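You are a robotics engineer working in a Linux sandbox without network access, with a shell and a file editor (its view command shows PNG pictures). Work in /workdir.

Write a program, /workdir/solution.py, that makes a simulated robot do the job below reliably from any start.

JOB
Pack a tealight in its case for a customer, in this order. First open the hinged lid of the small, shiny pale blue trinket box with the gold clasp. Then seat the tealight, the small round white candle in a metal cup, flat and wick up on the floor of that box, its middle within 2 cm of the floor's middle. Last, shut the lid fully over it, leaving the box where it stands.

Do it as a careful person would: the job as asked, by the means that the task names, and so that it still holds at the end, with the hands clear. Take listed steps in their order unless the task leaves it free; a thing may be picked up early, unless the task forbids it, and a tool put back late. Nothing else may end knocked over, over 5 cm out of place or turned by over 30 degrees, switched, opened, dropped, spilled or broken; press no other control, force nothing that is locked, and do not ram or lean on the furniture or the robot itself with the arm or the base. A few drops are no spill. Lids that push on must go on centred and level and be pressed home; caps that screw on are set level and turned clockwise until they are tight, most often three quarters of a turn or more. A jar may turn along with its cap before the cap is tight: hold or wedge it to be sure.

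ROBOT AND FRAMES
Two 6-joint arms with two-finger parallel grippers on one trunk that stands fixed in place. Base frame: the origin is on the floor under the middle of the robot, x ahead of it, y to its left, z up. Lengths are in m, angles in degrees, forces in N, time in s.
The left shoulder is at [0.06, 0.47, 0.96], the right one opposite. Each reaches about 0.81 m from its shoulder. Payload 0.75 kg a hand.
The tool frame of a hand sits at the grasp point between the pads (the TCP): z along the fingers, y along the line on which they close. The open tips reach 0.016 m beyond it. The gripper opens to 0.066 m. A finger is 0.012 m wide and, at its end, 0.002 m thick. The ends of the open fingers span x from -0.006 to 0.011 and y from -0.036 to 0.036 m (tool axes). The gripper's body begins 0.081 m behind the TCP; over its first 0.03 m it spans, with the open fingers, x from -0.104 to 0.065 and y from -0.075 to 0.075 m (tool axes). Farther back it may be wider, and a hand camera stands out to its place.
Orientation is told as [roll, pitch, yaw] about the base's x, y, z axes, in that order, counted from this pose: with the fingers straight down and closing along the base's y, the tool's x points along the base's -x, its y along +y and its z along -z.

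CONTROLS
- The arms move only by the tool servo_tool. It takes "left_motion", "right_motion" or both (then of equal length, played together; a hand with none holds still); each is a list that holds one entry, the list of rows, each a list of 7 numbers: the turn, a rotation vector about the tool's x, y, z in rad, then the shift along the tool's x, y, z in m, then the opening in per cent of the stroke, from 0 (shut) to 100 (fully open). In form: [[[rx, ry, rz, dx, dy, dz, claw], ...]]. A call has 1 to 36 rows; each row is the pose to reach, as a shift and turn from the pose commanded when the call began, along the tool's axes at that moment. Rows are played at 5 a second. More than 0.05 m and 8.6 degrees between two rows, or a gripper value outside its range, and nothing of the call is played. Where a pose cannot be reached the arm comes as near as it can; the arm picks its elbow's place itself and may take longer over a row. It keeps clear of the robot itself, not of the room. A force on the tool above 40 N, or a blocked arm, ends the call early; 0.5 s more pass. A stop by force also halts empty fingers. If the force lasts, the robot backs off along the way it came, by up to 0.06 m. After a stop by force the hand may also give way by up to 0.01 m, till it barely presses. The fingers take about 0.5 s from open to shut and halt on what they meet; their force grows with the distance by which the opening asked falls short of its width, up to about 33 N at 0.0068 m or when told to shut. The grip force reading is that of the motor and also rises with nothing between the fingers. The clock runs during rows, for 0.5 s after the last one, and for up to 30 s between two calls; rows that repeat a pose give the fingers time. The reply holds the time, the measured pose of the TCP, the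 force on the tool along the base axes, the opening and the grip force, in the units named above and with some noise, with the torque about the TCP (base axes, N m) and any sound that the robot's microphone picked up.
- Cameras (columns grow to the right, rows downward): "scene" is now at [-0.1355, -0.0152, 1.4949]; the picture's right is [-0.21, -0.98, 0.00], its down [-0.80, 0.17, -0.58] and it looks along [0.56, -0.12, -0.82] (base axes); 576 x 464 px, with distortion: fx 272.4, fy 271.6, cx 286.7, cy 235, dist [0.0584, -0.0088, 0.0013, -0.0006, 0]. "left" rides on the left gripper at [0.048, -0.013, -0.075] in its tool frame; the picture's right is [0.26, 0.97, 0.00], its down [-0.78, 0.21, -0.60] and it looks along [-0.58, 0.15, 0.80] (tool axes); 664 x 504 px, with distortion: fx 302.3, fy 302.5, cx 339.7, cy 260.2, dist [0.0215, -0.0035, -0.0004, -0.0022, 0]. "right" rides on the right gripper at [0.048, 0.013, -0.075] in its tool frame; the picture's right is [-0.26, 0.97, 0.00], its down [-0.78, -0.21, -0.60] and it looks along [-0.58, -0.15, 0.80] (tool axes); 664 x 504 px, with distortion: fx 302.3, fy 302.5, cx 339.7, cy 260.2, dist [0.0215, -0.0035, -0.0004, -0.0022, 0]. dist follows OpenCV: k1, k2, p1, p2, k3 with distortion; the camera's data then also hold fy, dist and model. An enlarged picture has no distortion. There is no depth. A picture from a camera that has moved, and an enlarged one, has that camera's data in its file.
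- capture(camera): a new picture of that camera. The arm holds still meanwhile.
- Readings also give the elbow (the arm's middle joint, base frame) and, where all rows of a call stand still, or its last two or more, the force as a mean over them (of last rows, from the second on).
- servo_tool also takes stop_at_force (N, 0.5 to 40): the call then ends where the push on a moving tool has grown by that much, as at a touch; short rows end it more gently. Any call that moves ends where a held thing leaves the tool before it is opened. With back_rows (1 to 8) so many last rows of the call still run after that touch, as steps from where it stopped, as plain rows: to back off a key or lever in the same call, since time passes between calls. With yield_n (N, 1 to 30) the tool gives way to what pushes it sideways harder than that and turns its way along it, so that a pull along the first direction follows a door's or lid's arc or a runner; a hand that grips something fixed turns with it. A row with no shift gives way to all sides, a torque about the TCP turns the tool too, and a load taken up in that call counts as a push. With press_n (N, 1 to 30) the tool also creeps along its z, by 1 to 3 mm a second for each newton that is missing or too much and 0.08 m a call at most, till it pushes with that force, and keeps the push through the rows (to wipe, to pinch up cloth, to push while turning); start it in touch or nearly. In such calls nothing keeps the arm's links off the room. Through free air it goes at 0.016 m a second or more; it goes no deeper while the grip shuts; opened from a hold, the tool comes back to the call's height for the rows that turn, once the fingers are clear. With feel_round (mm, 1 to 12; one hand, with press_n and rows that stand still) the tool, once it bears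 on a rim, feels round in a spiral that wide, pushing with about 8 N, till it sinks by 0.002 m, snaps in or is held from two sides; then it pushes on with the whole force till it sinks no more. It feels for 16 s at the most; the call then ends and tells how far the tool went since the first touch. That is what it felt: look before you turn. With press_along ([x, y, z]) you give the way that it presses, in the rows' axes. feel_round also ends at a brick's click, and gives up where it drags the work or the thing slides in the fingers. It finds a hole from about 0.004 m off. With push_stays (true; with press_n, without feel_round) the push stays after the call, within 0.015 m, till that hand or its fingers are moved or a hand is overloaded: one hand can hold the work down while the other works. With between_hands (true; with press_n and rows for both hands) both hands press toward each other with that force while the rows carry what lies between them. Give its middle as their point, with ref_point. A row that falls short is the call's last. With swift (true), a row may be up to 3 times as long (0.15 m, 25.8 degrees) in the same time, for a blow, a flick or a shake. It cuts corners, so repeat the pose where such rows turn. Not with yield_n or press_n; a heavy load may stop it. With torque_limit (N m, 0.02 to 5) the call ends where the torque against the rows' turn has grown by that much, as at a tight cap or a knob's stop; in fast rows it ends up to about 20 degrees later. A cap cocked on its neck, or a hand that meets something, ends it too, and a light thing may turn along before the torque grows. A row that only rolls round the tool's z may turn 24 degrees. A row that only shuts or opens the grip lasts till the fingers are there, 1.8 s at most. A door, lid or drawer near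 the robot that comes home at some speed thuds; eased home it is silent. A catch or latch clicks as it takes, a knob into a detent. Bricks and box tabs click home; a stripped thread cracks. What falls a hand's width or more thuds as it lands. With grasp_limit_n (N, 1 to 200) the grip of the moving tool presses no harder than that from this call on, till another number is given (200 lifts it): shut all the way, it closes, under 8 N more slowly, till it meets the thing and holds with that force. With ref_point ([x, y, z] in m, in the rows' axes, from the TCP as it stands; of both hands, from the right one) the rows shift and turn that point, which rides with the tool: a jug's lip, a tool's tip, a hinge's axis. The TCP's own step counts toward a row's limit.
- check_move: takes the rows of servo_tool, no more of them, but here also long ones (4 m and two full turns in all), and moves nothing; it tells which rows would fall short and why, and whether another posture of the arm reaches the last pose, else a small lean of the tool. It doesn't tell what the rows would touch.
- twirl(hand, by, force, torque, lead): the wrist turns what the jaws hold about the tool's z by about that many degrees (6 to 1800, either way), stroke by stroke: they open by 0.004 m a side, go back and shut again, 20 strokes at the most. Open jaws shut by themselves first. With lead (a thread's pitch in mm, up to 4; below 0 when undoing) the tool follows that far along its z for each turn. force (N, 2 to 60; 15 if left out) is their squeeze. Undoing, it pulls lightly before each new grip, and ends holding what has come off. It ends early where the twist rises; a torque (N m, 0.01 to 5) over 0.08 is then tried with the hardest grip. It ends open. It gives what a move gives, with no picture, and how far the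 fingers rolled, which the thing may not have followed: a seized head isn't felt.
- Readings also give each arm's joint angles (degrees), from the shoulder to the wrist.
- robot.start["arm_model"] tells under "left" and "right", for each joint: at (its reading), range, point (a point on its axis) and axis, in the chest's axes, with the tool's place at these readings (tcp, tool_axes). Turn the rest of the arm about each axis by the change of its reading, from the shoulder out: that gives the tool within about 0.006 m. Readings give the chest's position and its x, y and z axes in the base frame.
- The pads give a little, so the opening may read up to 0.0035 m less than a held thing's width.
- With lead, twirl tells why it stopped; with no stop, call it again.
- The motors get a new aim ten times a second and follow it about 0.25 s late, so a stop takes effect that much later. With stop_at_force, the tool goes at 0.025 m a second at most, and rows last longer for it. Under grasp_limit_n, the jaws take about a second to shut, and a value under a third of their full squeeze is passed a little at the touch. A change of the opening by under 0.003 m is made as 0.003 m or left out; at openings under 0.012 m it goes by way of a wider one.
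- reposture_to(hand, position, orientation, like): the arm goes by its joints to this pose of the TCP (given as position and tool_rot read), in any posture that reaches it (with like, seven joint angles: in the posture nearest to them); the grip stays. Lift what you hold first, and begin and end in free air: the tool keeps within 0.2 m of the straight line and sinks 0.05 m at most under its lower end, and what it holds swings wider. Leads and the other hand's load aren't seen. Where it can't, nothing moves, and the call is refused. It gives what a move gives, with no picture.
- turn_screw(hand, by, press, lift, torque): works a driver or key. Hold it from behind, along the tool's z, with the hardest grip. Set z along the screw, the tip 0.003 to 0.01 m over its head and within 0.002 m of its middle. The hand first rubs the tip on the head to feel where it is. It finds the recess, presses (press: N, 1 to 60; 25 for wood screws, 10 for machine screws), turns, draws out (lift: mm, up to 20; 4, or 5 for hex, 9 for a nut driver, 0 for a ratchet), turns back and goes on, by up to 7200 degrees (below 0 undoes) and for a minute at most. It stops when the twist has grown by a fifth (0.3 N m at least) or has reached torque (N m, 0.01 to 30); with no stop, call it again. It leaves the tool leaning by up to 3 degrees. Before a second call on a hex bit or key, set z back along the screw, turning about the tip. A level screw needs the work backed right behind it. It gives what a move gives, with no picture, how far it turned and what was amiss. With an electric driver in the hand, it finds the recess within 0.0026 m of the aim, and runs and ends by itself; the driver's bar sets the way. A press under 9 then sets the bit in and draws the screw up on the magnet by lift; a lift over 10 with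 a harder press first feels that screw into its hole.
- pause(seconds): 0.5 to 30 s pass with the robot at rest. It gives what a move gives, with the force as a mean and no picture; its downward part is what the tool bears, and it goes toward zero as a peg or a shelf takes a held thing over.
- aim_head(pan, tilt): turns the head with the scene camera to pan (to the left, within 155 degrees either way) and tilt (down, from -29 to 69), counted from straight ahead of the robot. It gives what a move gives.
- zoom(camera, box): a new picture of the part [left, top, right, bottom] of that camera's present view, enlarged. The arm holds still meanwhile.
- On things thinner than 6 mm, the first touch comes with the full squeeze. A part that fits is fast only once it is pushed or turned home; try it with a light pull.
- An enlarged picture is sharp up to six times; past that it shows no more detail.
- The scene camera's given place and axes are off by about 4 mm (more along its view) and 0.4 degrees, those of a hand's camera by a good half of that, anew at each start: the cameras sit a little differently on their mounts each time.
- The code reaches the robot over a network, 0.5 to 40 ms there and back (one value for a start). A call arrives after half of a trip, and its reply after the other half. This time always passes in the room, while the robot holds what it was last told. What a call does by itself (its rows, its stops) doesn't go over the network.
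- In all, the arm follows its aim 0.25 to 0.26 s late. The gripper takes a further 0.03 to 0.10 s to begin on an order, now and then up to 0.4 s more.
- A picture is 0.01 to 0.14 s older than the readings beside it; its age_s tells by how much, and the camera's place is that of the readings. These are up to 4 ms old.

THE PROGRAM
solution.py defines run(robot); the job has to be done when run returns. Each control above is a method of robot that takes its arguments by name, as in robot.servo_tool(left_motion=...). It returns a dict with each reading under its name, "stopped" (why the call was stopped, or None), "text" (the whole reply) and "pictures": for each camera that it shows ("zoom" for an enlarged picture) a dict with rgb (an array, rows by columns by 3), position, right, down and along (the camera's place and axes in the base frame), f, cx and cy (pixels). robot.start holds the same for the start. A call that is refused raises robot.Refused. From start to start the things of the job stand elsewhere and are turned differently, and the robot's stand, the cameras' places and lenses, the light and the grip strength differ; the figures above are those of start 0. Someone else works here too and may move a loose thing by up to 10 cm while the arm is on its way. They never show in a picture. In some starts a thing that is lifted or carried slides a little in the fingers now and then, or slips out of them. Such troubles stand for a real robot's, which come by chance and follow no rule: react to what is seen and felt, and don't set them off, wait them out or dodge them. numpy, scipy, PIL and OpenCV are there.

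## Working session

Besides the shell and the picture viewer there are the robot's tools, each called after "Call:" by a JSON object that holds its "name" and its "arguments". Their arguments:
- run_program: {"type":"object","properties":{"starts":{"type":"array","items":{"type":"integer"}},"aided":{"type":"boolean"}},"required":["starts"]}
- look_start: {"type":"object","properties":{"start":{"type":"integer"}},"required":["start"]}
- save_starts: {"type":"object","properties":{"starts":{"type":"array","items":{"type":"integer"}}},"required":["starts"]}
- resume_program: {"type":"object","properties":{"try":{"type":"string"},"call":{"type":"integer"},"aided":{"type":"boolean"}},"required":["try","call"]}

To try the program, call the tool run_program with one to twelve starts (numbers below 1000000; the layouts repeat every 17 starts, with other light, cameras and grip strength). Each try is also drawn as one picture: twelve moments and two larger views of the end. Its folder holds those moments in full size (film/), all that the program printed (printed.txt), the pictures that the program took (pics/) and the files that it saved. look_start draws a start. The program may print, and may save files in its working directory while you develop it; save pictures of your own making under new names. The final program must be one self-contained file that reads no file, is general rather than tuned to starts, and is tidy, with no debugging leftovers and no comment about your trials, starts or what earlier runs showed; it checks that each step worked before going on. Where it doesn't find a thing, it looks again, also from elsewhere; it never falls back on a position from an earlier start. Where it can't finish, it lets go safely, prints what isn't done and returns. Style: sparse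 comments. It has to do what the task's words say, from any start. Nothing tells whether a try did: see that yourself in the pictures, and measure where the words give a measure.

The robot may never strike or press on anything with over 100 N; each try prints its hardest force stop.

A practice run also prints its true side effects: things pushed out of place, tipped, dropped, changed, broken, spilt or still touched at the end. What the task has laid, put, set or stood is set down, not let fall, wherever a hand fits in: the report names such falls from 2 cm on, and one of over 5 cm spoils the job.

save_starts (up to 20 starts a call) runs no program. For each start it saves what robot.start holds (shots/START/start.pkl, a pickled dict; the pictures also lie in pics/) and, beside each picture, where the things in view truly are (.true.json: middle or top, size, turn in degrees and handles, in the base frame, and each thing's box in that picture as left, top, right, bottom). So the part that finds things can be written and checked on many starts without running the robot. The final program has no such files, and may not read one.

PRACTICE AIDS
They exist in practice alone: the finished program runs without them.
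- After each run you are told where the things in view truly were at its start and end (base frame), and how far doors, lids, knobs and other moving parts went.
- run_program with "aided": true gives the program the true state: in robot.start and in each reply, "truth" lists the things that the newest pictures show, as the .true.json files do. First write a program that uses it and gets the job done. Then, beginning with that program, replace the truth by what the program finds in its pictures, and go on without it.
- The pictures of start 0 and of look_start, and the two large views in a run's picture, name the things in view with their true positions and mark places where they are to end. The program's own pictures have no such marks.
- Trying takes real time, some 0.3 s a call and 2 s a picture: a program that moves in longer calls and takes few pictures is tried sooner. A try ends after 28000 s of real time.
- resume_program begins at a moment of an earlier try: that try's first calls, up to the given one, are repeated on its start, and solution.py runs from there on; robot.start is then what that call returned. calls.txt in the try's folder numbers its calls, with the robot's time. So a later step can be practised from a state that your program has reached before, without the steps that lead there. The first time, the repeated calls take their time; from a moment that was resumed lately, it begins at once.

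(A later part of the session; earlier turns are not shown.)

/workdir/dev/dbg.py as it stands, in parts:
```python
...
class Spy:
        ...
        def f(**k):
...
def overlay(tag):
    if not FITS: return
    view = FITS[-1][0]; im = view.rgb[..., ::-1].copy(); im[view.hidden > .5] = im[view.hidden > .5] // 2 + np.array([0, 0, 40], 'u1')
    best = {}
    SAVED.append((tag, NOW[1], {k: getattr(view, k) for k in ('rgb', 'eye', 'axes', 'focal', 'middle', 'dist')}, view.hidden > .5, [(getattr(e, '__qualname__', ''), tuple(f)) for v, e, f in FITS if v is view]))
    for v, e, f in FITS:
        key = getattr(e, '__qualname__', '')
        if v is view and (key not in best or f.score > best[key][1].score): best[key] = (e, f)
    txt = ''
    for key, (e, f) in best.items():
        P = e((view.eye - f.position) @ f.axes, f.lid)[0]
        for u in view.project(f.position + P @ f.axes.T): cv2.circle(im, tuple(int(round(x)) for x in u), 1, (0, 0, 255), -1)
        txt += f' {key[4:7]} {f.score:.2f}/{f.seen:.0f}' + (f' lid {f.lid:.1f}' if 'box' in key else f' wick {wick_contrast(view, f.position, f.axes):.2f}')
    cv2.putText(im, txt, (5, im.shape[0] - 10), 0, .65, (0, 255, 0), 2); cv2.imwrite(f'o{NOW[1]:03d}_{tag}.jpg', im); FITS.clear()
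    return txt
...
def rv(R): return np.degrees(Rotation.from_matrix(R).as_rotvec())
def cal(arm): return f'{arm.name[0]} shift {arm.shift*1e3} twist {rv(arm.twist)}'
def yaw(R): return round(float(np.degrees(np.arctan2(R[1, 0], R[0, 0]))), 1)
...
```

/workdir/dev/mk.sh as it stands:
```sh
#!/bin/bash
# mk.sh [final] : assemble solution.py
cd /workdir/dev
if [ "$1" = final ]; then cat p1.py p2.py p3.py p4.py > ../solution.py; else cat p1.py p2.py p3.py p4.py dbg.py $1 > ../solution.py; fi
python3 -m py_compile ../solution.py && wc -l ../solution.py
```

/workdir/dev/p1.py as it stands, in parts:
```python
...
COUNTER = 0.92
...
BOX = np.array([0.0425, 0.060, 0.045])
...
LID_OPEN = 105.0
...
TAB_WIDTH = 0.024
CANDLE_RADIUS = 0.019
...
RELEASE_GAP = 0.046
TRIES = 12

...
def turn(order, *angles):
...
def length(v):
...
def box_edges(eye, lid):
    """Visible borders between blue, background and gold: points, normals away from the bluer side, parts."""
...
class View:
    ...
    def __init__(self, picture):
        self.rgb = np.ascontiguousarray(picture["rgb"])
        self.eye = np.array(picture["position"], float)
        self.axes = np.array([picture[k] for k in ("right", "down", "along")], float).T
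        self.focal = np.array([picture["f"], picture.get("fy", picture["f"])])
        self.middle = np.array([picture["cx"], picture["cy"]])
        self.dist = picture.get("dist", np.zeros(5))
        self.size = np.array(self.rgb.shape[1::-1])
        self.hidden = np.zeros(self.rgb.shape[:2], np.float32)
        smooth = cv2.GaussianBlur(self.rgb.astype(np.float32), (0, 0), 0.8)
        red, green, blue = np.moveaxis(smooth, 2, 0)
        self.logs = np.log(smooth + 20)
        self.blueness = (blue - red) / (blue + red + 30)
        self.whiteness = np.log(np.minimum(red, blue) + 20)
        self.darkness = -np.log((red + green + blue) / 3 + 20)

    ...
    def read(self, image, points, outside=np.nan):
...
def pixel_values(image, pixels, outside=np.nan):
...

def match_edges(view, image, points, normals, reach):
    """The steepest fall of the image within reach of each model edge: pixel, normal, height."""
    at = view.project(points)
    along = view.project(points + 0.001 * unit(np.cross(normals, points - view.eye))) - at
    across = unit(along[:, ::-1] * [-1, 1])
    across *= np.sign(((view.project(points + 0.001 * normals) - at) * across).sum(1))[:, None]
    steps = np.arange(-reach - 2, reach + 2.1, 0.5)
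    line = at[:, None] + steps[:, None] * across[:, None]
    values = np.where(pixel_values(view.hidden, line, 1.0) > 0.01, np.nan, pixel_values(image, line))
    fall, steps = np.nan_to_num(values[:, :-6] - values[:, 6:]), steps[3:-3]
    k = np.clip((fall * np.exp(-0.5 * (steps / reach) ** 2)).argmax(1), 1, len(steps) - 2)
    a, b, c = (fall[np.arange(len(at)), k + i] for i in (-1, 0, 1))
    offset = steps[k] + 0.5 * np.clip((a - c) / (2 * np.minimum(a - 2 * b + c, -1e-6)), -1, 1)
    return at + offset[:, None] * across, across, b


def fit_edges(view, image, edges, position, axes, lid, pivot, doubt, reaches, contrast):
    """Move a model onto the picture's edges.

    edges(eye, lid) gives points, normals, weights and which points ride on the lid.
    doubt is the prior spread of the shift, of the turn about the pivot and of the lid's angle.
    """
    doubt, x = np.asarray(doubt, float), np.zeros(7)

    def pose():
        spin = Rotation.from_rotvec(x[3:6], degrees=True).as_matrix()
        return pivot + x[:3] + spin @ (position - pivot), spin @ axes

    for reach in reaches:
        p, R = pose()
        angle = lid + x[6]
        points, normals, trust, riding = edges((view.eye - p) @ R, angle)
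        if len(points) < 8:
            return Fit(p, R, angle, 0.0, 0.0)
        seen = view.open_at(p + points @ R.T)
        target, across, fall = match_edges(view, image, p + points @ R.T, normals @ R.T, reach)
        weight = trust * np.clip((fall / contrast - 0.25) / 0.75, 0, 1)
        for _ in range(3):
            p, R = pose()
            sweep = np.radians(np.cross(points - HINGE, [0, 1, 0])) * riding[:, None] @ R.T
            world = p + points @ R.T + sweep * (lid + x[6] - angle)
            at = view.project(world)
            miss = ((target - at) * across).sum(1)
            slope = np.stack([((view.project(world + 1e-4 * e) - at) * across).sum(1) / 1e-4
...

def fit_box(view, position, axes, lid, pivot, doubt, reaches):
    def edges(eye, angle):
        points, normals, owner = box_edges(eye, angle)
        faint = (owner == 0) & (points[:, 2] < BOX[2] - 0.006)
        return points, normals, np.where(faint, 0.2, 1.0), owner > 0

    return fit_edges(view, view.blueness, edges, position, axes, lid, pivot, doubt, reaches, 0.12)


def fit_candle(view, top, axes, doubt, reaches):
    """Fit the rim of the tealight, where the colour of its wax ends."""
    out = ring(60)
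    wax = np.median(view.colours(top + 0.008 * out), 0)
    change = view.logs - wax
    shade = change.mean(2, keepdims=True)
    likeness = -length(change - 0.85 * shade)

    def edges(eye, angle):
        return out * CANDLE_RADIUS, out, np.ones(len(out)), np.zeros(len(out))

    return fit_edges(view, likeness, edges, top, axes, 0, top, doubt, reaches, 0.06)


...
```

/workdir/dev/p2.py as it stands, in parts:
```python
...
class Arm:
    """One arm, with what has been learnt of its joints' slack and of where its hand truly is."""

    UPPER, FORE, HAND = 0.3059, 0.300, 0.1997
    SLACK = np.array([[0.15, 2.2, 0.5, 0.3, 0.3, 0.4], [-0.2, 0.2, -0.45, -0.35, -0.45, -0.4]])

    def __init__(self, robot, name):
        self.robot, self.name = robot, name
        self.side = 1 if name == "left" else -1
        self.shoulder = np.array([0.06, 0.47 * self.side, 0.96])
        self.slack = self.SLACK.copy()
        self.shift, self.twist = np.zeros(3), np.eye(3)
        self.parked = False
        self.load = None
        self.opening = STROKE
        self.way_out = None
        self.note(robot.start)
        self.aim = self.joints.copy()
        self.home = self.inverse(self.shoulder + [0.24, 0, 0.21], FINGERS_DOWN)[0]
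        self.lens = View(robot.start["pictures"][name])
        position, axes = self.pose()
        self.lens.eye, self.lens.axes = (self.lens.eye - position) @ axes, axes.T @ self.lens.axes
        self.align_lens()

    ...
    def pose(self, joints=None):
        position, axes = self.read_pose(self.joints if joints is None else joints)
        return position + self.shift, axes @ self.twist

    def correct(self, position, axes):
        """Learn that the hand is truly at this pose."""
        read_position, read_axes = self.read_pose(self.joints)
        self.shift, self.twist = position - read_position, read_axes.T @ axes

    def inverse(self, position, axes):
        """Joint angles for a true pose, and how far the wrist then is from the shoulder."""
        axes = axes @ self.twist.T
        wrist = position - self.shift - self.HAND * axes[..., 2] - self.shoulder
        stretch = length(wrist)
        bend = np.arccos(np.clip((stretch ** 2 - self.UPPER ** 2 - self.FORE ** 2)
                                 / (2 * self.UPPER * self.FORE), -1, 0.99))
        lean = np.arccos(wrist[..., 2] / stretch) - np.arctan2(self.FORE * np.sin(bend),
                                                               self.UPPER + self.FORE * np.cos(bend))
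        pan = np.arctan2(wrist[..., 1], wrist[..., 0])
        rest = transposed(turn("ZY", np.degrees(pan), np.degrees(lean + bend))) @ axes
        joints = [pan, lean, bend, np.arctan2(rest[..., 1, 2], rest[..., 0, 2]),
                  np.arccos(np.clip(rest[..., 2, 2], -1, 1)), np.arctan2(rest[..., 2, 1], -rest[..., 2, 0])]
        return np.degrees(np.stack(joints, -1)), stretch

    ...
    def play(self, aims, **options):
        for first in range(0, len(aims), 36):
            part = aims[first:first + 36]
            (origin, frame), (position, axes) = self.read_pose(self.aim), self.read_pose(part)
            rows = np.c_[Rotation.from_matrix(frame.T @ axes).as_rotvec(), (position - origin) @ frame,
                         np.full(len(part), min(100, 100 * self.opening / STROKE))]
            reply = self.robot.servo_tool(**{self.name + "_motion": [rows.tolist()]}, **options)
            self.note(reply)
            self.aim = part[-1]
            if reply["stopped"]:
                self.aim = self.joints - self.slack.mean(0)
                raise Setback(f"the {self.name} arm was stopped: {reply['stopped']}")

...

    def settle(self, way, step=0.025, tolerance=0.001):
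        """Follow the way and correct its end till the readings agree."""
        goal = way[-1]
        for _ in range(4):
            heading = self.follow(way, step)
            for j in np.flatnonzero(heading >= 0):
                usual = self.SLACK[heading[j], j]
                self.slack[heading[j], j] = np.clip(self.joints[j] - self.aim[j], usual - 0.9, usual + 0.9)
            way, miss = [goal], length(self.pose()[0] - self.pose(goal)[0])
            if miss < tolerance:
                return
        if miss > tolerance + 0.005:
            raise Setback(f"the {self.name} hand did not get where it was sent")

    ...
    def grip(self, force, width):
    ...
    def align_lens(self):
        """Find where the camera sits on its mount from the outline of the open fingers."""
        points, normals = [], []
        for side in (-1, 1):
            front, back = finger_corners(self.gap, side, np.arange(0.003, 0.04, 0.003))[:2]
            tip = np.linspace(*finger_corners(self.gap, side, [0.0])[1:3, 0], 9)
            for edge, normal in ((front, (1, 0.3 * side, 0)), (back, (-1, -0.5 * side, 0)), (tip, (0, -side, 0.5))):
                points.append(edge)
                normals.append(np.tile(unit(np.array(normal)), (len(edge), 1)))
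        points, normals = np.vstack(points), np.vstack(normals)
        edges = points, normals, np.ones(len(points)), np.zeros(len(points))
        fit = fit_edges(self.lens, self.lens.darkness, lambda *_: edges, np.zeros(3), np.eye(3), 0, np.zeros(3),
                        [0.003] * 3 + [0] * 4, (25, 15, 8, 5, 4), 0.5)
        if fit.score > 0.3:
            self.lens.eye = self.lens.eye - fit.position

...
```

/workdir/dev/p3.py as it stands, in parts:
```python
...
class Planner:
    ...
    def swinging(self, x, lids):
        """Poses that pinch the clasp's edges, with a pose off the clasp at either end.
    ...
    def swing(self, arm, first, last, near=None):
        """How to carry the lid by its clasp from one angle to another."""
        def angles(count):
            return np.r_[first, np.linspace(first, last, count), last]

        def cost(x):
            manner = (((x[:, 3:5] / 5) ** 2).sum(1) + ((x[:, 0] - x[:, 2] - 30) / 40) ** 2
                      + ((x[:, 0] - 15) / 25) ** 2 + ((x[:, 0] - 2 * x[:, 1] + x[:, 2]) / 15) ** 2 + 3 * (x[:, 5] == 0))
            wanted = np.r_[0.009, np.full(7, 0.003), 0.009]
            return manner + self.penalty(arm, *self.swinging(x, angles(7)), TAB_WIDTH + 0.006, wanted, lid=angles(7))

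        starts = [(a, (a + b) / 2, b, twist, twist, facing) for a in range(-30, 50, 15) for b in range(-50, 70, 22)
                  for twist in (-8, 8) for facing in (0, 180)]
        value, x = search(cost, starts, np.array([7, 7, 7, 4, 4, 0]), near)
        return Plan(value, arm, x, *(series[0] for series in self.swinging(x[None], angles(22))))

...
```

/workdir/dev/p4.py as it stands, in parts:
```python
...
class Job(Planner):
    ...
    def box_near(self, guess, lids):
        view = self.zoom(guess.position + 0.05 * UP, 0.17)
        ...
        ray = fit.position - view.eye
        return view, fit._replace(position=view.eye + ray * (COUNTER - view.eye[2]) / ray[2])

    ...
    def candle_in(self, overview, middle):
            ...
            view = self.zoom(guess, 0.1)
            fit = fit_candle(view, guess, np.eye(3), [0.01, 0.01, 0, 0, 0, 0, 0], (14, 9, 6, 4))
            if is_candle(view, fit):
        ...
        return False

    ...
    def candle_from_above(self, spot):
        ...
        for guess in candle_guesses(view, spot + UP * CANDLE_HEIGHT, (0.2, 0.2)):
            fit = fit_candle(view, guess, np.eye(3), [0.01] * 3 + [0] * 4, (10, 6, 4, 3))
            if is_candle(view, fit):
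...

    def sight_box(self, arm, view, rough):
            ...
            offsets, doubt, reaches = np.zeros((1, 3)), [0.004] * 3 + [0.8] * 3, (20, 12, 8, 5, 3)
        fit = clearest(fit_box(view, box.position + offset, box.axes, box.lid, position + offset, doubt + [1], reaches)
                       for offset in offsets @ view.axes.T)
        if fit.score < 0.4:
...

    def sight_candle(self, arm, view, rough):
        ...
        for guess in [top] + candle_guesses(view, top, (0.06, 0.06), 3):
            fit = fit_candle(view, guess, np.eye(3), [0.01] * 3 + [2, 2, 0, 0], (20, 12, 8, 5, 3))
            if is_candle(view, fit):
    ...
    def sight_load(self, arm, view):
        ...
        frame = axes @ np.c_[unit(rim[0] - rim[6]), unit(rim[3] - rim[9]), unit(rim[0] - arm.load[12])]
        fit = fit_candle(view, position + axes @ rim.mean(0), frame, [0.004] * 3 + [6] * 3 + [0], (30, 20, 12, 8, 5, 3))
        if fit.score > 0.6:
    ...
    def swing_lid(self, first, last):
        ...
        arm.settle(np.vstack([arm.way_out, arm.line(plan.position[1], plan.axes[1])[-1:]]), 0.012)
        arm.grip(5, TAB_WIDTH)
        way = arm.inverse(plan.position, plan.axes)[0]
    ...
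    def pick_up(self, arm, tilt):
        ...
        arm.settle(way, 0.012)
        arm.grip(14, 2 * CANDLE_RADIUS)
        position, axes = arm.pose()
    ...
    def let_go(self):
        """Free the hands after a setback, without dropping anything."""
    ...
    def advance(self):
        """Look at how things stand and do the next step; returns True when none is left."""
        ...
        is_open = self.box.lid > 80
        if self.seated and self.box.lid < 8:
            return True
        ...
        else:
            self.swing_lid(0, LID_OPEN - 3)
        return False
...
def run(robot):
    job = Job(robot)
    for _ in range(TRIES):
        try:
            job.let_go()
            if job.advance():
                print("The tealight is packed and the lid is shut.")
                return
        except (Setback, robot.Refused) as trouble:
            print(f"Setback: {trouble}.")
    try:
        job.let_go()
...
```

View /tmp/m.png

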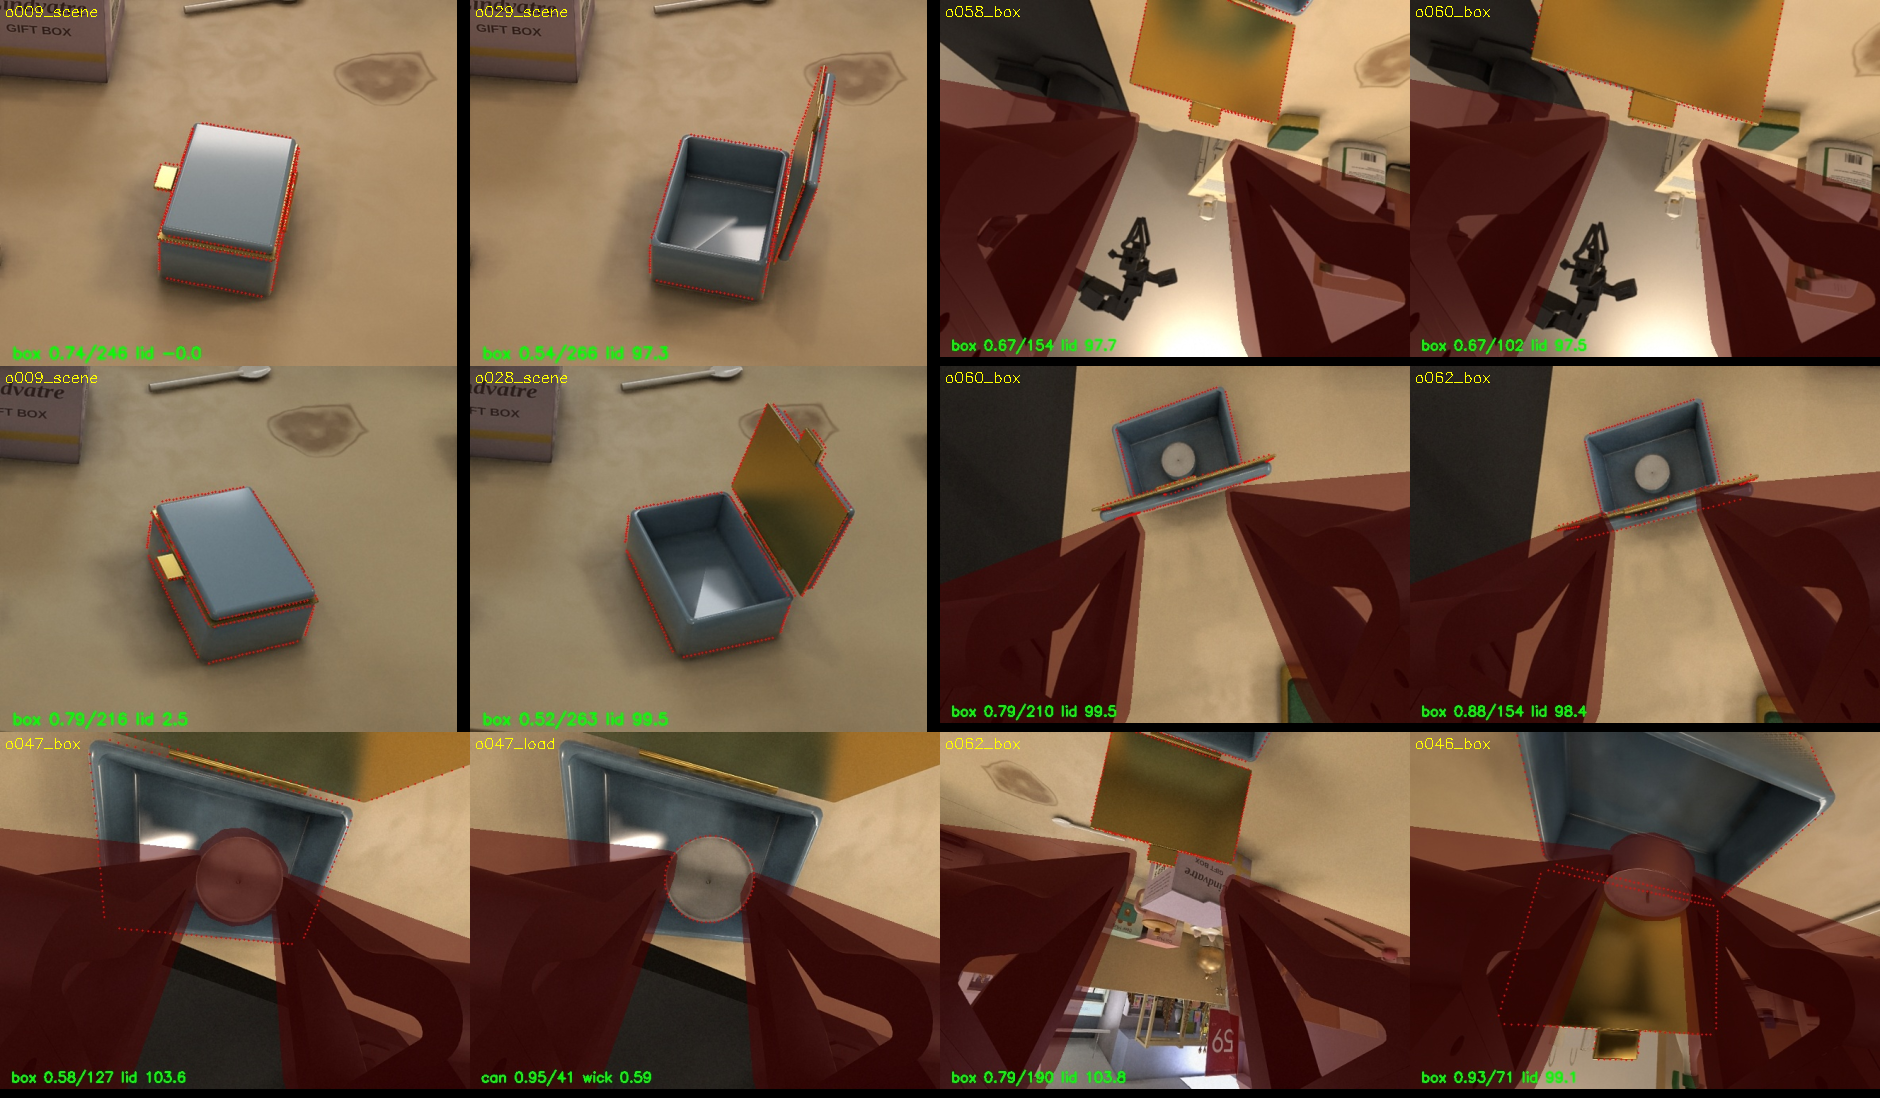

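```bash
cd /workdir/dev; python3 - <<'E'
s=open('p1.py').read()
s=s.replace('''def match_edges(view, image, points, normals, reach):
    """The steepest fall of the image within reach of each model edge: pixel, normal, height."""''','''def match_edges(view, images, edges, points, normals, reach):
    """The steepest fall of the image within reach of each model edge: pixel, normal, height."""''')
s=s.replace('''    values = np.where(pixel_values(view.hidden, line, 1.0) > 0.01, np.nan, pixel_values(image, line))
''','''    values = np.choose(edges.image[:, None], [pixel_values(image, line) for image in images])
    values[pixel_values(view.hidden, line, 1.0) > 0.01] = np.nan
''')
s=s.replace("def match_edges(view, images, edges, points, normals, reach):","def match_edges(view, images, which, points, normals, reach):").replace("np.choose(edges.image[:, None]","np.choose(which[:, None]")
s=s.replace("def fit_edges(view, image, edges,","def fit_edges(view, images, edges,")
s=s.replace("edges(eye, lid) gives points, normals, weights and which points ride on the lid.","edges(eye, lid) gives points, normals, weights, which ride on the lid and which image shows them.")
s=s.replace("points, normals, trust, riding = edges(","points, normals, trust, riding, which = edges(")
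s=s.replace("match_edges(view, image, p + points","match_edges(view, images, which, p + points")
a=s.index("def fit_box"); b=s.index("def fit_candle")
s=s[:a]+'''def fit_rigid(view, image, points, normals, position, axes, doubt, reaches, contrast):
    none = np.zeros(len(points), int)
    edges = points, normals, none + 1, none, none
    return fit_edges(view, [image], lambda *_: edges, position, axes, 0, position, doubt + [0], reaches, contrast)


def fit_box(view, position, axes, lid, pivot, doubt, reaches):
    def edges(eye, angle):
        points, normals, owner = box_edges(eye, angle)
        faint = (owner == 0) & (points[:, 2] < BOX[2] - 0.006)
        gold = (owner > 1) & (lid > 20)
        return points, normals, np.where(faint, 0.2, np.where(owner > 1, 0.6, 1.0)), owner > 0, gold.astype(int)

    return fit_edges(view, [view.blueness, view.goldlessness], edges, position, axes, lid, pivot, doubt, reaches, 0.12)


'''+s[b:]
s=s.replace('''    likeness = -length(change - 0.85 * shade)

    def edges(eye, angle):
        return out * CANDLE_RADIUS, out, np.ones(len(out)), np.zeros(len(out))

    return fit_edges(view, likeness, edges, top, axes, 0, top, doubt, reaches, 0.06)
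''','''    likeness = -length(change - 0.85 * change.mean(2, keepdims=True))
    return fit_rigid(view, likeness, out * CANDLE_RADIUS, out, top, axes, doubt, reaches, 0.06)
''').replace("    shade = change.mean(2, keepdims=True)\n","")
s=s.replace("        self.whiteness =","        self.goldlessness = self.blueness + 0.25 * self.logs[..., 2]\n        self.whiteness =")
s=s.replace("TRIES = 12","PINCH_FORCE, GRIP_FORCE = 3, 14\nTRIES = 12")
open('p1.py','w').write(s)

s=open('p2.py').read()
s=s.replace('''        points, normals = np.vstack(points), np.vstack(normals)
        edges = points, normals, np.ones(len(points)), np.zeros(len(points))
        fit = fit_edges(self.lens, self.lens.darkness, lambda *_: edges, np.zeros(3), np.eye(3), 0, np.zeros(3),
                        [0.003] * 3 + [0] * 4, (25, 15, 8, 5, 4), 0.5)
''','''        fit = fit_rigid(self.lens, self.lens.darkness, np.vstack(points), np.vstack(normals), np.zeros(3), np.eye(3),
                        [0.003] * 3 + [0] * 3, (25, 15, 8, 5, 4), 0.5)
''')
s=s.replace("self.shift, self.twist = np.zeros(3), np.eye(3)","self.shift, self.lean, self.roll = np.zeros(3), np.eye(3), np.eye(3)")
s=s.replace("return position + self.shift, axes @ self.twist","return position + self.shift, self.lean @ axes @ self.roll")
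s=s.replace('''        self.shift, self.twist = position - read_position, read_axes.T @ axes
''','''        self.roll = turn("Z", Rotation.from_matrix(read_axes.T @ axes).as_rotvec(degrees=True)[2])
        self.shift, self.lean = position - read_position, axes @ (read_axes @ self.roll).T
''')
s=s.replace("axes = axes @ self.twist.T","axes = self.lean.T @ axes @ self.roll.T")
s=s.replace("self.aim = self.joints - self.slack.mean(0)","self.aim = self.joints")
s=s.replace('''                usual = self.SLACK[heading[j], j]
                self.slack[heading[j], j] = np.clip(self.joints[j] - self.aim[j], usual - 0.9, usual + 0.9)
''','''                k = heading[j], j
                felt = np.clip(self.joints[j] - self.aim[j], self.SLACK[k] - 0.9, self.SLACK[k] + 0.9)
                self.slack[k] += 0.7 * (felt - self.slack[k])
''').replace("tolerance=0.001):","tolerance=0.0013):")
s=s.replace("SLACK = np.array([[0.15, 2.2, 0.5, 0.3, 0.3, 0.4], [-0.2, 0.2, -0.45, -0.35, -0.45, -0.4]])","SLACK = np.array([[0.15, 2.3, 0.7, 0.3, 0.35, 0.25], [-0.15, 0.25, -0.25, -0.25, -0.3, -0.25]])")
open('p2.py','w').write(s)

s=open('p3.py').read()
s=s.replace('''        def angles(count):
            return np.r_[first, np.linspace(first, last, count), last]
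''','''        def angles(count):
            return np.r_[first, first + (last - first) * np.sin(np.linspace(0, np.pi / 2, count)) ** 2, last]
''').replace("self.swinging(x[None], angles(22))","self.swinging(x[None], angles(34))")
open('p3.py','w').write(s)

s=open('p4.py').read()
s=s.replace("[0.01, 0.01, 0, 0, 0, 0, 0]","[0.01, 0.01, 0, 0, 0, 0]").replace("[0.01] * 3 + [0] * 4","[0.01] * 3 + [0] * 3").replace("[0.01] * 3 + [2, 2, 0, 0]","[0.01] * 3 + [2, 2, 0]").replace("[0.004] * 3 + [6] * 3 + [0]","[0.004] * 3 + [6] * 3")
s=s.replace("arm.grip(5, TAB_WIDTH)","arm.grip(PINCH_FORCE, TAB_WIDTH)").replace("arm.grip(14,","arm.grip(GRIP_FORCE,")
s=s.replace("self.swing_lid(0, LID_OPEN - 3)","self.swing_lid(self.box.lid, LID_OPEN - 2)")
s=s.replace("return view, fit._replace(position=view.eye + ray * (COUNTER - view.eye[2]) / ray[2])","return view, fit._replace(position=view.eye + ray * (COUNTER - view.eye[2]) / ray[2],\n                                  lid=min(fit.lid, LID_OPEN) if fit.lid > 6 else 0.0)")
s=s.replace("position + offset, doubt + [1], reaches)","position + offset,\n                               doubt + [1 if box.lid else 0], reaches)")
s=s.replace("if self.seated and self.box.lid < 8:","if self.seated and self.box.lid == 0:")
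s=s.replace('''    for _ in range(TRIES):
        try:
            job.let_go()
            if job.advance():
                print("The tealight is packed and the lid is shut.")
                return
        except (Setback, robot.Refused) as trouble:
            print(f"Setback: {trouble}.")
''','''    troubled = False
    for _ in range(TRIES):
        try:
            if troubled:
                job.let_go()
            troubled = False
            if job.advance():
                print("The tealight is packed and the lid is shut.")
                return
        except (Setback, robot.Refused) as trouble:
            print(f"Setback: {trouble}.")
            troubled = True
''')
open('p4.py','w').write(s)
s=open('dbg.py').read()
s=s.replace("twist {rv(arm.twist)}","lean {rv(arm.lean)} roll {rv(arm.roll)[2]:.1f}").replace("txt += f' {key[4:7]} {f.score:.2f}","txt += f' {f.score:.2f}")
open('dbg.py','w').write(s)
E
bash mk.sh short.py
```

```text
1176 ../solution.py
```

Call:
{"name": "run_program", "arguments": {"starts": [11,15,0,5], "aided": true}}

```text
start 11: the program ran to its end; ended at 157 s after 73 calls; force stops 0; side effects: none; picture: runs/010_start11/film.png
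truly, at the start (base frame, m): blue trinket box lid middle [0.384, 0.009, 0.971], turned to -0.0 degrees (shut 0.0, open 105.0); tealight middle [0.332, 0.195, 0.928], turned -13.0 degrees; blue trinket box middle [0.384, 0.009, 0.942], turned 173.0 degrees; purple gift box lid middle [0.599, 0.202, 1.036], turned to 0.1 degrees (shut 0.0, open 115.0); gift box middle [0.605, 0.202, 0.977], turned -90.0 degrees; sponge middle [0.57, -0.3, 0.936]; water jug middle [0.65, -0.56, 1.005], turned 110.0 degrees; spray bottle trigger middle [0.693, -0.33, 1.145], turned to -0.0 degrees (shut 0.0, open 20.0); orange-handled panda mug middle [0.617, 0.377, 0.96], turned -90.0 degrees
truly, at the end (base frame, m): blue trinket box lid middle [0.385, 0.01, 0.971], turned to -0.0 degrees (shut 0.0, open 105.0); sponge middle [0.57, -0.3, 0.936]; orange-handled panda mug middle [0.617, 0.377, 0.96], turned -90.0 degrees; water jug middle [0.65, -0.56, 1.005], turned 110.0 degrees; artificial tulip middle [0.586, 0.766, 0.935], turned -90.0 degrees; spray bottle trigger middle [0.693, -0.33, 1.145], turned to -0.0 degrees (shut 0.0, open 20.0); purple gift box lid middle [0.599, 0.202, 1.036], turned to 0.1 degrees (shut 0.0, open 115.0)
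truly, parts that move: blue trinket box lid turns from 0 (shut) to 105 (open) degrees: -0 at the start, -0 to 102.4 on the way, -0 at the end; purple gift box lid turns from 0 (shut) to 115 (open) degrees: 0.1 at the start, 0.1 to 0.1 on the way, 0.1 at the end; spray bottle trigger turns from 0 (shut) to 20 (open) degrees: -0 at the start, -0 to -0 on the way, -0 at the end
Setback: the tealight is not where it was.
Setback: the left arm was stopped: stopped in row 22 (left hand): the held thing left the tool; the commanded pose is now the measured one.
The tealight is packed and the lid is shut.

start 15: the program ran to its end; ended at 135 s after 60 calls; force stops 0; side effects: none; picture: runs/010_start15/film.png
truly, at the start (base frame, m): blue trinket box lid middle [0.362, 0.062, 0.971], turned to -0.0 degrees (shut 0.0, open 105.0); tealight middle [0.316, 0.325, 0.928], turned 131.0 degrees; trinket blue top [0.362, 0.062, 0.925], turned -69.0 degrees; purple gift box lid middle [0.58, 0.22, 1.036], turned to 0.1 degrees (shut 0.0, open 115.0); blue trinket box middle [0.362, 0.062, 0.942], turned -69.0 degrees; gift box middle [0.586, 0.22, 0.977], turned -90.0 degrees; orange-handled panda mug middle [0.598, 0.395, 0.96], turned -90.0 degrees; water jug middle [0.7, -0.51, 1.005], turned 110.0 degrees; sponge middle [0.62, -0.25, 0.936]
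truly, at the end (base frame, m): blue trinket box lid middle [0.367, 0.062, 0.971], turned to -0.0 degrees (shut 0.0, open 105.0); orange-handled panda mug middle [0.598, 0.395, 0.96], turned -90.0 degrees; purple gift box lid middle [0.58, 0.22, 1.036], turned to 0.1 degrees (shut 0.0, open 115.0); gift box middle [0.586, 0.22, 0.977], turned -90.0 degrees; water jug middle [0.7, -0.51, 1.005], turned 110.0 degrees
truly, parts that move: blue trinket box lid turns from 0 (shut) to 105 (open) degrees: -0 at the start, -0 to 105 on the way, -0 at the end; purple gift box lid turns from 0 (shut) to 115 (open) degrees: 0.1 at the start, 0.1 to 0.1 on the way, 0.1 at the end
Setback: the left arm was stopped: stopped in row 22 (left hand): the held thing left the tool; the commanded pose is now the measured one.
The tealight is packed and the lid is shut.

start 0: the program ran to its end; ended at 197 s after 95 calls; force stops 0; side effects: none; picture: runs/010_start0/film.png
truly, at the start (base frame, m): blue trinket box lid middle [0.329, -0.075, 0.971], turned to -0.0 degrees (shut 0.0, open 105.0); tealight middle [0.415, 0.06, 0.928], turned 27.0 degrees; blue trinket box middle [0.329, -0.074, 0.942], turned -2.0 degrees; artificial tulip middle [0.636, 0.716, 0.935], turned -90.0 degrees; orange-handled panda mug middle [0.64, 0.295, 0.96], turned -90.0 degrees
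truly, at the end (base frame, m): blue trinket box lid middle [0.33, -0.075, 0.971], turned to -0.0 degrees (shut 0.0, open 105.0); tealight middle [0.332, -0.07, 0.933], turned 95.0 degrees; sponge middle [0.62, -0.35, 0.936]; artificial tulip middle [0.636, 0.716, 0.935], turned -90.0 degrees; orange-handled panda mug middle [0.64, 0.295, 0.96], turned -90.0 degrees
truly, parts that move: blue trinket box lid turns from 0 (shut) to 105 (open) degrees: -0 at the start, -0 to 105 on the way, -0 at the end; spray bottle trigger turns from 0 (shut) to 20 (open) degrees: -0 at the start, -0 to -0 on the way, -0 at the end; purple gift box lid turns from 0 (shut) to 115 (open) degrees: 0.1 at the start, 0.1 to 0.1 on the way, 0.1 at the end
The tealight is packed and the lid is shut.

start 5: the program ran to its end; ended at 137 s after 69 calls; force stops 0; side effects: none; picture: runs/010_start5/film.png
truly, at the start (base frame, m): blue trinket box lid middle [0.424, 0.008, 0.971], turned to -0.0 degrees (shut 0.0, open 105.0); tealight middle [0.413, 0.219, 0.928], turned 55.0 degrees; blue trinket box middle [0.424, 0.008, 0.942], turned 142.0 degrees; purple gift box lid middle [0.582, 0.12, 1.036], turned to 0.1 degrees (shut 0.0, open 115.0); gift box middle [0.588, 0.12, 0.977], turned -90.0 degrees; sponge middle [0.62, -0.35, 0.936]; orange-handled panda mug middle [0.6, 0.295, 0.96], turned -90.0 degrees
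truly, at the end (base frame, m): blue trinket box lid middle [0.418, -0.001, 0.971], turned to -0.0 degrees (shut 0.0, open 105.0); tealight middle [0.418, -0.002, 0.933], turned 67.0 degrees; trinket blue top [0.418, -0.002, 0.925], turned 142.0 degrees; orange-handled panda mug middle [0.6, 0.295, 0.96], turned -90.0 degrees; sponge middle [0.62, -0.35, 0.936]; artificial tulip middle [0.636, 0.716, 0.935], turned -90.0 degrees
truly, parts that move: blue trinket box lid turns from 0 (shut) to 105 (open) degrees: -0 at the start, -0 to 103 on the way, -0 at the end; purple gift box lid turns from 0 (shut) to 115 (open) degrees: 0.1 at the start, 0.1 to 0.1 on the way, 0.1 at the end
The tealight is packed and the lid is shut.
```

```bash
cd /workdir/runs; cat > ../dev/show.sh <<'E'
#!/bin/bash
for r in "$@"; do echo "== $r"; grep -vE "follow 0.012|\] open " /workdir/runs/$r/dbg.txt | sed -E 's/array\(//g; s/ +/ /g; s/\[ /[/g' | cut -c1-170; done
E
chmod +x ../dev/show.sh; ../dev/show.sh 010_start11 010_start15 010_start0 010_start5
```

```text
== 010_start11
[3.7 c6] box_near 0.71/199 lid 0.1 ([390.6, 7.2, 920. ]), -97.6)
[3.7 c7] box_near 0.79/201 lid 0.1 ([390.5, 7. , 920. ]), 82.5)
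[3.7 c9] candle_in True 0.92/60 wick 0.71 [340.2 195.1 920. ]
[14.4 c12] sight_box 1 0.90/110 lid 0.0 10.6 l shift [8. -2.8 6.3] lean [-3.2 -0.1 0.4] roll -2.5
[20.3 c14] sight_box 0 0.88/77 lid 0.0 1.7 l shift [7.9 -2.7 4.6] lean [-3.2 -0.1 0.3] roll -2.6
[20.3 c14] PLAN left 2 [33.1 39.4 46.7 0.1 0.6 180. ] stretch 0.571
[25.1 c16] grip left 0.0241 3.9
[41.0 c22] box_near 0.67/214 lid 101.8 ([389.7, 8.1, 920. ]), 82.3)
[41.0 c24] candle_in True 0.93/60 wick 0.73 [340.2 195.1 920. ]
[55.4 c28] SETBACK the tealight is not where it was
[55.4 c28] sight_candle 1 0.00/60 wick 0.03 None [340.2 195.1 920. ] rel [178.7 74.1 0. ] l shift [7.9 -2.7 4.6] lean [-3.2 -0.1 0.3] roll -2.6
[67.2 c33] box_near 0.67/214 lid 101.8 ([389.7, 8.1, 920. ]), 82.3)
[67.2 c35] candle_in True 0.98/60 wick 0.68 [372.4 256.5 920. ]
[80.0 c38] sight_candle 1 0.98/60 wick 0.66 8.1 [375.5 256.5 920. ] rel [244.2 47.4 0. ] l shift [7.9 -2.7 -2.9] lean [-3.2 -0.1 0.3] roll -2.6
[85.4 c40] sight_candle 0 0.97/60 wick 0.65 0.6 [375.6 256.4 920. ] rel [244.2 47.3 0. ] l shift [7.9 -2.7 -3.5] lean [-3.2 -0.1 0.3] roll -2.6
[85.4 c40] PLAN left 0 [-174.3 23.3 0. -0. 0. 0. ] stretch 0.49
[93.5 c45] grip left 0.0367 12.7
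[94.9 c47] sight_load 0.92/37 wick 0.46 ([4.4, 0.6, 14.3]), [-22.3, -0.1, -52.8])) gap 0.0367
[101.9 c50] sight_load 0.91/38 wick 0.82 ([4.7, 0.7, 13.2]), [-22.9, 0.4, -52.5])) gap 0.0367
[101.9 c50] sight_box 1 0.86/92 lid 102.0 6.9 l shift [5.1 -1.8 2.8] lean [-4.9 0.9 0. ] roll -1.7
[107.6 c52] sight_load 0.83/37 wick 0.63 ([5.2, 0.6, 12.7]), [-22.7, 0.4, -52.6])) gap 0.0367
[107.6 c52] sight_box 0 0.91/53 lid 101.9 1.9 l shift [4.5 -3.6 2.5] lean [-4.5 0.8 -0.1] roll -1.8
[107.6 c52] PLAN left 7 [-94.8 23.9 0.2 1.1 0.5 -2. ] stretch 0.558
[111.4 c54] follow 0.005 miss [0.2 -1.6 4.3] z 948.2 dq [-0. -0.4 0. -0.2 -0.4 -0. ] gap 0.0367 F [6.8, -7.5, 12.3]
[114.9 c57] sight_box 0 0.87/90 lid 102.0 1.9 l shift [5.6 -2.2 2.9] lean [-4.3 0.6 -0.2] roll -1.9
[114.9 c57] sight_candle 0 0.98/60 wick 0.63 5.5 [390.7 2.9 925. ] rel [-5. -1.7 5. ] l shift [5.6 -2.2 2.9] lean [-4.3 0.6 -0.2] roll -1.9
[121.0 c60] box_near 0.67/214 lid 101.9 ([389.7, 8. , 920. ]), 82.3)
[131.3 c62] sight_box 1 0.81/128 lid 101.7 6.4 l shift [5.7 -0.4 9.1] lean [-3.7 0.3 0.2] roll -2.0
[137.1 c64] sight_box 0 0.87/68 lid 102.0 1.3 l shift [6. -1.4 9.9] lean [-3.8 0.2 0.2] roll -2.1
[137.1 c64] PLAN left 2 [32.4 39.4 47. -0.1 0.3 180. ] stretch 0.57
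[143.8 c68] grip left 0.0238 3.5
[149.5 c69] !! servo_tool stopped in row 22 (left hand): the held thing left the tool; the commanded pose is now the measured one ['heard: thud']
[149.5 c69] SETBACK the left arm was stopped: stopped in row 22 (left hand): the held thing left the tool; the commanded pose is now the measured one
[156.9 c73] box_near 0.78/201 lid 0.1 ([391. , 7.6, 920. ]), 82.1)
[156.9 c73] end
== 010_start15
[3.5 c6] box_near 0.93/199 lid 0.5 ([367.9, 58.8, 920. ]), -158.9)
[3.5 c7] box_near 0.92/199 lid 0.5 ([367.7, 58.8, 920. ]), -158.9)
[3.5 c9] candle_in True 0.97/60 wick 0.80 [320.6 324.8 920. ]
[16.5 c12] sight_box 1 0.87/97 lid 0.0 5.3 l shift [2.6 -4.4 -1.4] lean [-0.2 -0.6 -0.2] roll -4.3
[23.3 c15] sight_box 0 0.85/72 lid 0.0 1.3 l shift [1.6 -4.8 -2.2] lean [-0.1 -0.7 -0.2] roll -4.4
[23.3 c15] PLAN left 2 [31.3 35.5 39.5 0.3 -1.3 180. ] stretch 0.572
[28.1 c17] grip left 0.0238 2.6
[44.2 c23] box_near 0.74/187 lid 103.4 ([375.7, 59.5, 920. ]), -156.9)
[44.2 c25] candle_in True 0.98/60 wick 0.79 [320.6 324.8 920. ]
[53.9 c28] sight_candle 1 0.97/60 wick 0.45 5.8 [318.2 319.6 920. ] rel [-49.3 -261.8 0. ] l shift [1.6 -4.8 -2. ] lean [-0.1 -0.7 -0.2] roll -4.4
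[59.4 c30] sight_candle 0 0.93/60 wick 0.38 0.4 [318.3 319.5 920. ] rel [-49.4 -261.7 0. ] l shift [1.6 -4.8 -2.4] lean [-0.1 -0.7 -0.2] roll -4.4
[59.4 c30] PLAN left 0 [44.2 -10.4 -0.1 -0.1 0. 0. ] stretch 0.38
[64.0 c32] grip left 0.0368 12.5
[65.4 c34] sight_load 0.98/40 wick 0.39 ([2.4, -0.5, 13. ]), [11.9, -0.8, -56. ])) gap 0.0368
[76.2 c37] sight_load 0.91/42 wick 0.41 ([3.1, -0.6, 18.8]), [9.2, 0.2, -56.6])) gap 0.0368
[76.2 c37] sight_box 1 0.78/142 lid 103.3 2.7 l shift [3.7 -5.1 -0.8] lean [0.7 -2.3 -0.1] roll -5.6
[82.1 c39] sight_load 0.98/42 wick 0.55 ([2.8, -0.6, 19.2]), [9.7, 0.5, -56.5])) gap 0.0368
[82.1 c39] sight_box 0 0.83/109 lid 103.5 5.0 l shift [6.4 -5.8 -4.9] lean [0.4 -1.8 0. ] roll -5.4
[82.1 c39] PLAN left 0 [-159. -9.2 1.7 0.3 -0.2 -0.8] stretch 0.556
[85.8 c41] follow 0.005 miss [0.1 0.1 2.6] z 951.5 dq [0. -0.2 -0.1 0. 0.2 0.1] gap 0.0368 F [-1.5, 2.1, 6.1]
[89.1 c44] sight_box 0 0.85/115 lid 103.7 0.9 l shift [5.9 -6.3 -5.4] lean [0.6 -1.5 0. ] roll -5.2
[89.1 c44] sight_candle 0 0.92/60 wick 0.53 1.7 [377.3 59.7 925. ] rel [-1.6 0.5 5. ] l shift [5.9 -6.3 -5.4] lean [0.6 -1.5 0. ] roll -5.2
[99.7 c48] box_near 0.65/187 lid 103.5 ([375.8, 59.5, 920. ]), -156.9)
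[109.5 c50] sight_box 1 0.79/127 lid 103.6 5.0 l shift [3.3 -7.7 -1.4] lean [1.3 -1.3 0.8] roll -5.2
[115.3 c52] sight_box 0 0.72/69 lid 103.6 3.9 l shift [4.1 -5.5 1.8] lean [1.4 -1.5 0.6] roll -5.3
[115.3 c52] PLAN left 2 [31.1 35.5 40.4 -0.4 -0.9 180. ] stretch 0.571
[121.0 c55] grip left 0.0238 2.8
[127.1 c56] !! servo_tool stopped in row 22 (left hand): the held thing left the tool; the commanded pose is now the measured one ['heard: thud']
[127.1 c56] SETBACK the left arm was stopped: stopped in row 22 (left hand): the held thing left the tool; the commanded pose is now the measured one
[135.1 c60] box_near 0.92/199 lid 0.5 ([373.8, 58.9, 920. ]), -157.7)
[135.1 c60] end
== 010_start0
[3.9 c6] box_near 0.69/201 lid -0.5 ([335.1, -73. , 920. ]), -91.9)
[3.9 c7] box_near 0.66/201 lid -0.6 ([335. , -72.7, 920. ]), -91.8)
[3.9 c9] candle_in True 0.97/60 wick 0.85 [421.9 60.5 920. ]
[14.4 c12] sight_box 1 0.91/105 lid 0.0 7.0 r shift [5.4 3. 3.4] lean [1.6 -1.4 -0.7] roll -0.7
[20.1 c14] sight_box 0 0.90/74 lid 0.0 1.1 r shift [5. 3.1 2.4] lean [1.4 -1.5 -0.8] roll -0.7
[20.1 c14] PLAN right 1 [29. 26. 22.6 -0.3 -0.3 180. ] stretch 0.571
[26.8 c18] grip right 0.024 4.3
[43.5 c24] box_near 0.72/207 lid 105.0 ([335.5, -71.8, 920. ]), -92.7)
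[43.5 c26] candle_in True 0.97/60 wick 0.82 [421.9 60.5 920. ]
[43.5 c26] spot ([510., 0., 920.]), np.float64(32.60488631592391))
[59.8 c28] sight_candle 1 0.82/60 wick 0.87 16.0 [414.1 58.1 920. ] rel [-133.4 72.5 0. ] l shift [0. 0. 13.8] lean [0. 0. 0.] roll 0.0
[65.2 c30] sight_candle 0 0.86/60 wick 0.93 2.7 [413.7 55.4 920. ] rel [-130.7 72.2 0. ] l shift [0. 0. 14.] lean [0. 0. 0.] roll 0.0
[65.2 c30] PLAN left 0 [-79.5 32.6 -0.1 -0. 0. 0. ] stretch 0.487
[73.4 c35] grip left 0.0372 11.8
[74.7 c37] sight_load 0.85/37 wick 0.93 ([3.3, -0.3, 13.1]), [-31.6, -0.5, -47.8])) gap 0.0372
[83.1 c41] sight_load 0.68/37 wick 0.91 ([3.9, -0.8, 15.2]), [-32.2, 3.1, -47.3])) gap 0.0367
[88.3 c45] follow 0.005 miss [1.6 0.9 12.9] z 953.9 dq [0.1 -0.9 -0.4 0.3 0.5 0.2] gap 0.0367 F [-5.4, 6.4, 10.4]
[111.6 c56] sight_candle 1 0.90/60 wick 0.56 11.8 [516.9 8.8 920. ] rel [-88.9 177.5 0. ] r shift [5. 3.1 5.9] lean [1.4 -1.5 -0.8] roll -0.7
[117.6 c58] sight_candle 0 0.98/60 wick 0.46 3.1 [518.6 7.7 920. ] rel [-87.9 179.2 0. ] r shift [5. 3.1 3.6] lean [1.4 -1.5 -0.8] roll -0.7
[117.6 c58] PLAN right 23 [-113.5 -24.6 4.2 3.5 0. 0. ] stretch 0.597
[125.5 c63] grip right 0.0374 12.8
[126.9 c65] sight_load 0.97/39 wick 0.36 ([1.7, -0.2, 11.5]), [24.6, 5. , -51.5])) gap 0.0374
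[135.4 c69] sight_load 0.97/39 wick 0.39 ([2. , -0.2, 10.9]), [25.1, 5.7, -51.2])) gap 0.0374
[135.4 c69] sight_box 1 0.74/141 lid 104.2 3.2 r shift [3.1 5. 5.3] lean [3. -2.2 -0.4] roll -0.2
[141.1 c71] sight_load 0.97/39 wick 0.44 ([1.9, -0.3, 10.9]), [25.2, 6.3, -51.1])) gap 0.0374
[141.1 c71] sight_box 0 0.71/111 lid 104.8 4.8 r shift [3.2 5.7 0.5] lean [2.4 -2.1 -0.3] roll -0.4
[141.1 c71] PLAN right 8 [-95. -14.9 3.3 1.4 1.1 1.8] stretch 0.492
[144.7 c73] follow 0.005 miss [0.9 0.2 1.6] z 945.3 dq [-0.1 -0.2 0. -0. -0.2 0.1] gap 0.0372 F [-2.4, -3.0, 4.1]
[148.8 c76] sight_box 0 0.75/119 lid 104.9 0.6 r shift [3.4 5.3 0.1] lean [2.1 -2.1 -0.4] roll -0.6
[148.8 c76] sight_candle 0 0.98/60 wick 0.28 5.4 [337.8 -66.9 925. ] rel [-5. 2. 5.] r shift [3.4 5.3 0.1] lean [2.1 -2.1 -0.4] roll -0.6
[159.4 c80] box_near 0.77/207 lid 105.1 ([335.5, -71.8, 920. ]), -92.5)
[167.4 c82] sight_box 1 0.77/157 lid 104.8 6.9 r shift [3.3 4.7 7. ] lean [0.9 -1.3 -0.8] roll -0.3
[173.2 c84] sight_box 0 0.77/75 lid 104.9 1.3 r shift [3.7 5. 5.8] lean [0.9 -1.2 -0.8] roll 0.0
[173.2 c84] PLAN right 1 [29.3 32.3 34.1 -0.2 -0. 180. ] stretch 0.53
[180.7 c89] grip right 0.024 3.7
[196.9 c95] box_near 0.65/201 lid -0.4 ([335.8, -73.6, 920. ]), -92.3)
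[196.9 c95] end
== 010_start5
[3.8 c6] box_near 0.86/183 lid 0.0 ([421.4, 15.8, 920. ]), -127.7)
[3.8 c7] box_near 0.88/184 lid -0.8 ([421.9, 15.6, 920. ]), 52.3)
[3.8 c9] candle_in True 0.95/60 wick 0.73 [411.1 227.1 920. ]
[17.2 c13] sight_box 1 0.93/98 lid 0.0 9.6 r shift [-3.8 7.7 4.4] lean [1.6 -0.1 0.4] roll 4.4
[24.3 c15] sight_box 0 0.88/65 lid 0.0 1.7 r shift [-2.6 8.6 3.5] lean [1.5 -0.1 0.5] roll 4.3
[24.3 c15] PLAN right 57 [-28.7 -35.1 -38.8 0. -0.6 0. ] stretch 0.596
[31.9 c20] grip right 0.0223 2.5
[47.9 c26] box_near 0.60/197 lid 102.8 ([411.4, 3.6, 920. ]), 51.8)
[47.9 c28] candle_in True 0.94/60 wick 0.73 [411.1 227.1 920. ]
[56.1 c30] sight_candle 1 0.98/60 wick 0.45 7.8 [412.5 219.4 920. ] rel [170.3 132.6 0. ] l shift [0. 0. 0.7] lean [0. 0. 0.] roll 0.0
[61.5 c32] sight_candle 0 0.96/60 wick 0.53 0.6 [412.7 219.1 920. ] rel [170.2 132.2 0. ] l shift [0. 0. 0.3] lean [0. 0. 0.] roll 0.0
[61.5 c32] PLAN left 0 [38.1 -12.5 0. -0.1 0. 0. ] stretch 0.498
[69.8 c37] grip left 0.0367 11.7
[71.1 c39] sight_load 0.95/39 wick 0.44 ([1. , -0.1, 11.7]), [11.9, 0.6, -56.1])) gap 0.0367
[77.1 c41] sight_load 0.90/39 wick 0.30 ([1.3, -0.2, 11.1]), [11.4, 0.5, -56.1])) gap 0.0367
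[77.1 c41] sight_box 1 0.84/129 lid 102.2 9.5 l shift [-4.5 8.3 1.5] lean [-0.7 -0.5 0.2] roll -1.4
[82.9 c43] sight_load 0.95/39 wick 0.28 ([1.6, -0.2, 10.7]), [11.1, 0.1, -56.2])) gap 0.0367
[82.9 c43] sight_box 0 0.78/110 lid 103.1 2.0 l shift [-3.6 7. 0.2] lean [-0.7 -0.6 0.2] roll -0.8
[82.9 c43] PLAN left 12 [49.8 -10.4 -6.2 5.4 -0.2 -0.6] stretch 0.594
[88.5 c47] follow 0.005 miss [0.5 0.3 3.7] z 945.8 dq [0.1 -0.6 0.4 -0.2 -0.3 -0.1] gap 0.0371 F [8.6, -9.1, 13.7]
[92.2 c50] sight_box 0 0.80/115 lid 103.1 2.4 l shift [-4.6 6.8 -1.9] lean [-0.6 -0.6 0.2] roll -0.6
[92.2 c50] sight_candle 0 0.98/60 wick 0.42 3.5 [412. 2.6 925. ] rel [-0.4 -1.1 5. ] l shift [-4.6 6.8 -1.9] lean [-0.6 -0.6 0.2] roll -0.6
[98.3 c53] box_near 0.61/197 lid 102.9 ([411.4, 3.5, 920. ]), 51.8)
[109.3 c58] sight_box 1 0.70/114 lid 102.9 6.1 r shift [-8.3 6.4 2.6] lean [0.5 -0.3 0.2] roll 4.9
[115.0 c60] sight_box 0 0.65/105 lid 103.0 0.4 r shift [-8.1 6.6 2.9] lean [0.5 -0.3 0.2] roll 4.9
[115.0 c60] PLAN right 41 [-25.4 -42.5 -59.3 0.1 -7.6 0. ] stretch 0.597
[120.7 c63] grip right 0.0241 5.3
[128.1 c64] !! servo_tool None ['heard: thud']
[136.7 c69] box_near 0.82/184 lid -0.7 ([415.4, 5.7, 920. ]), 52.2)
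[136.7 c69] end
```

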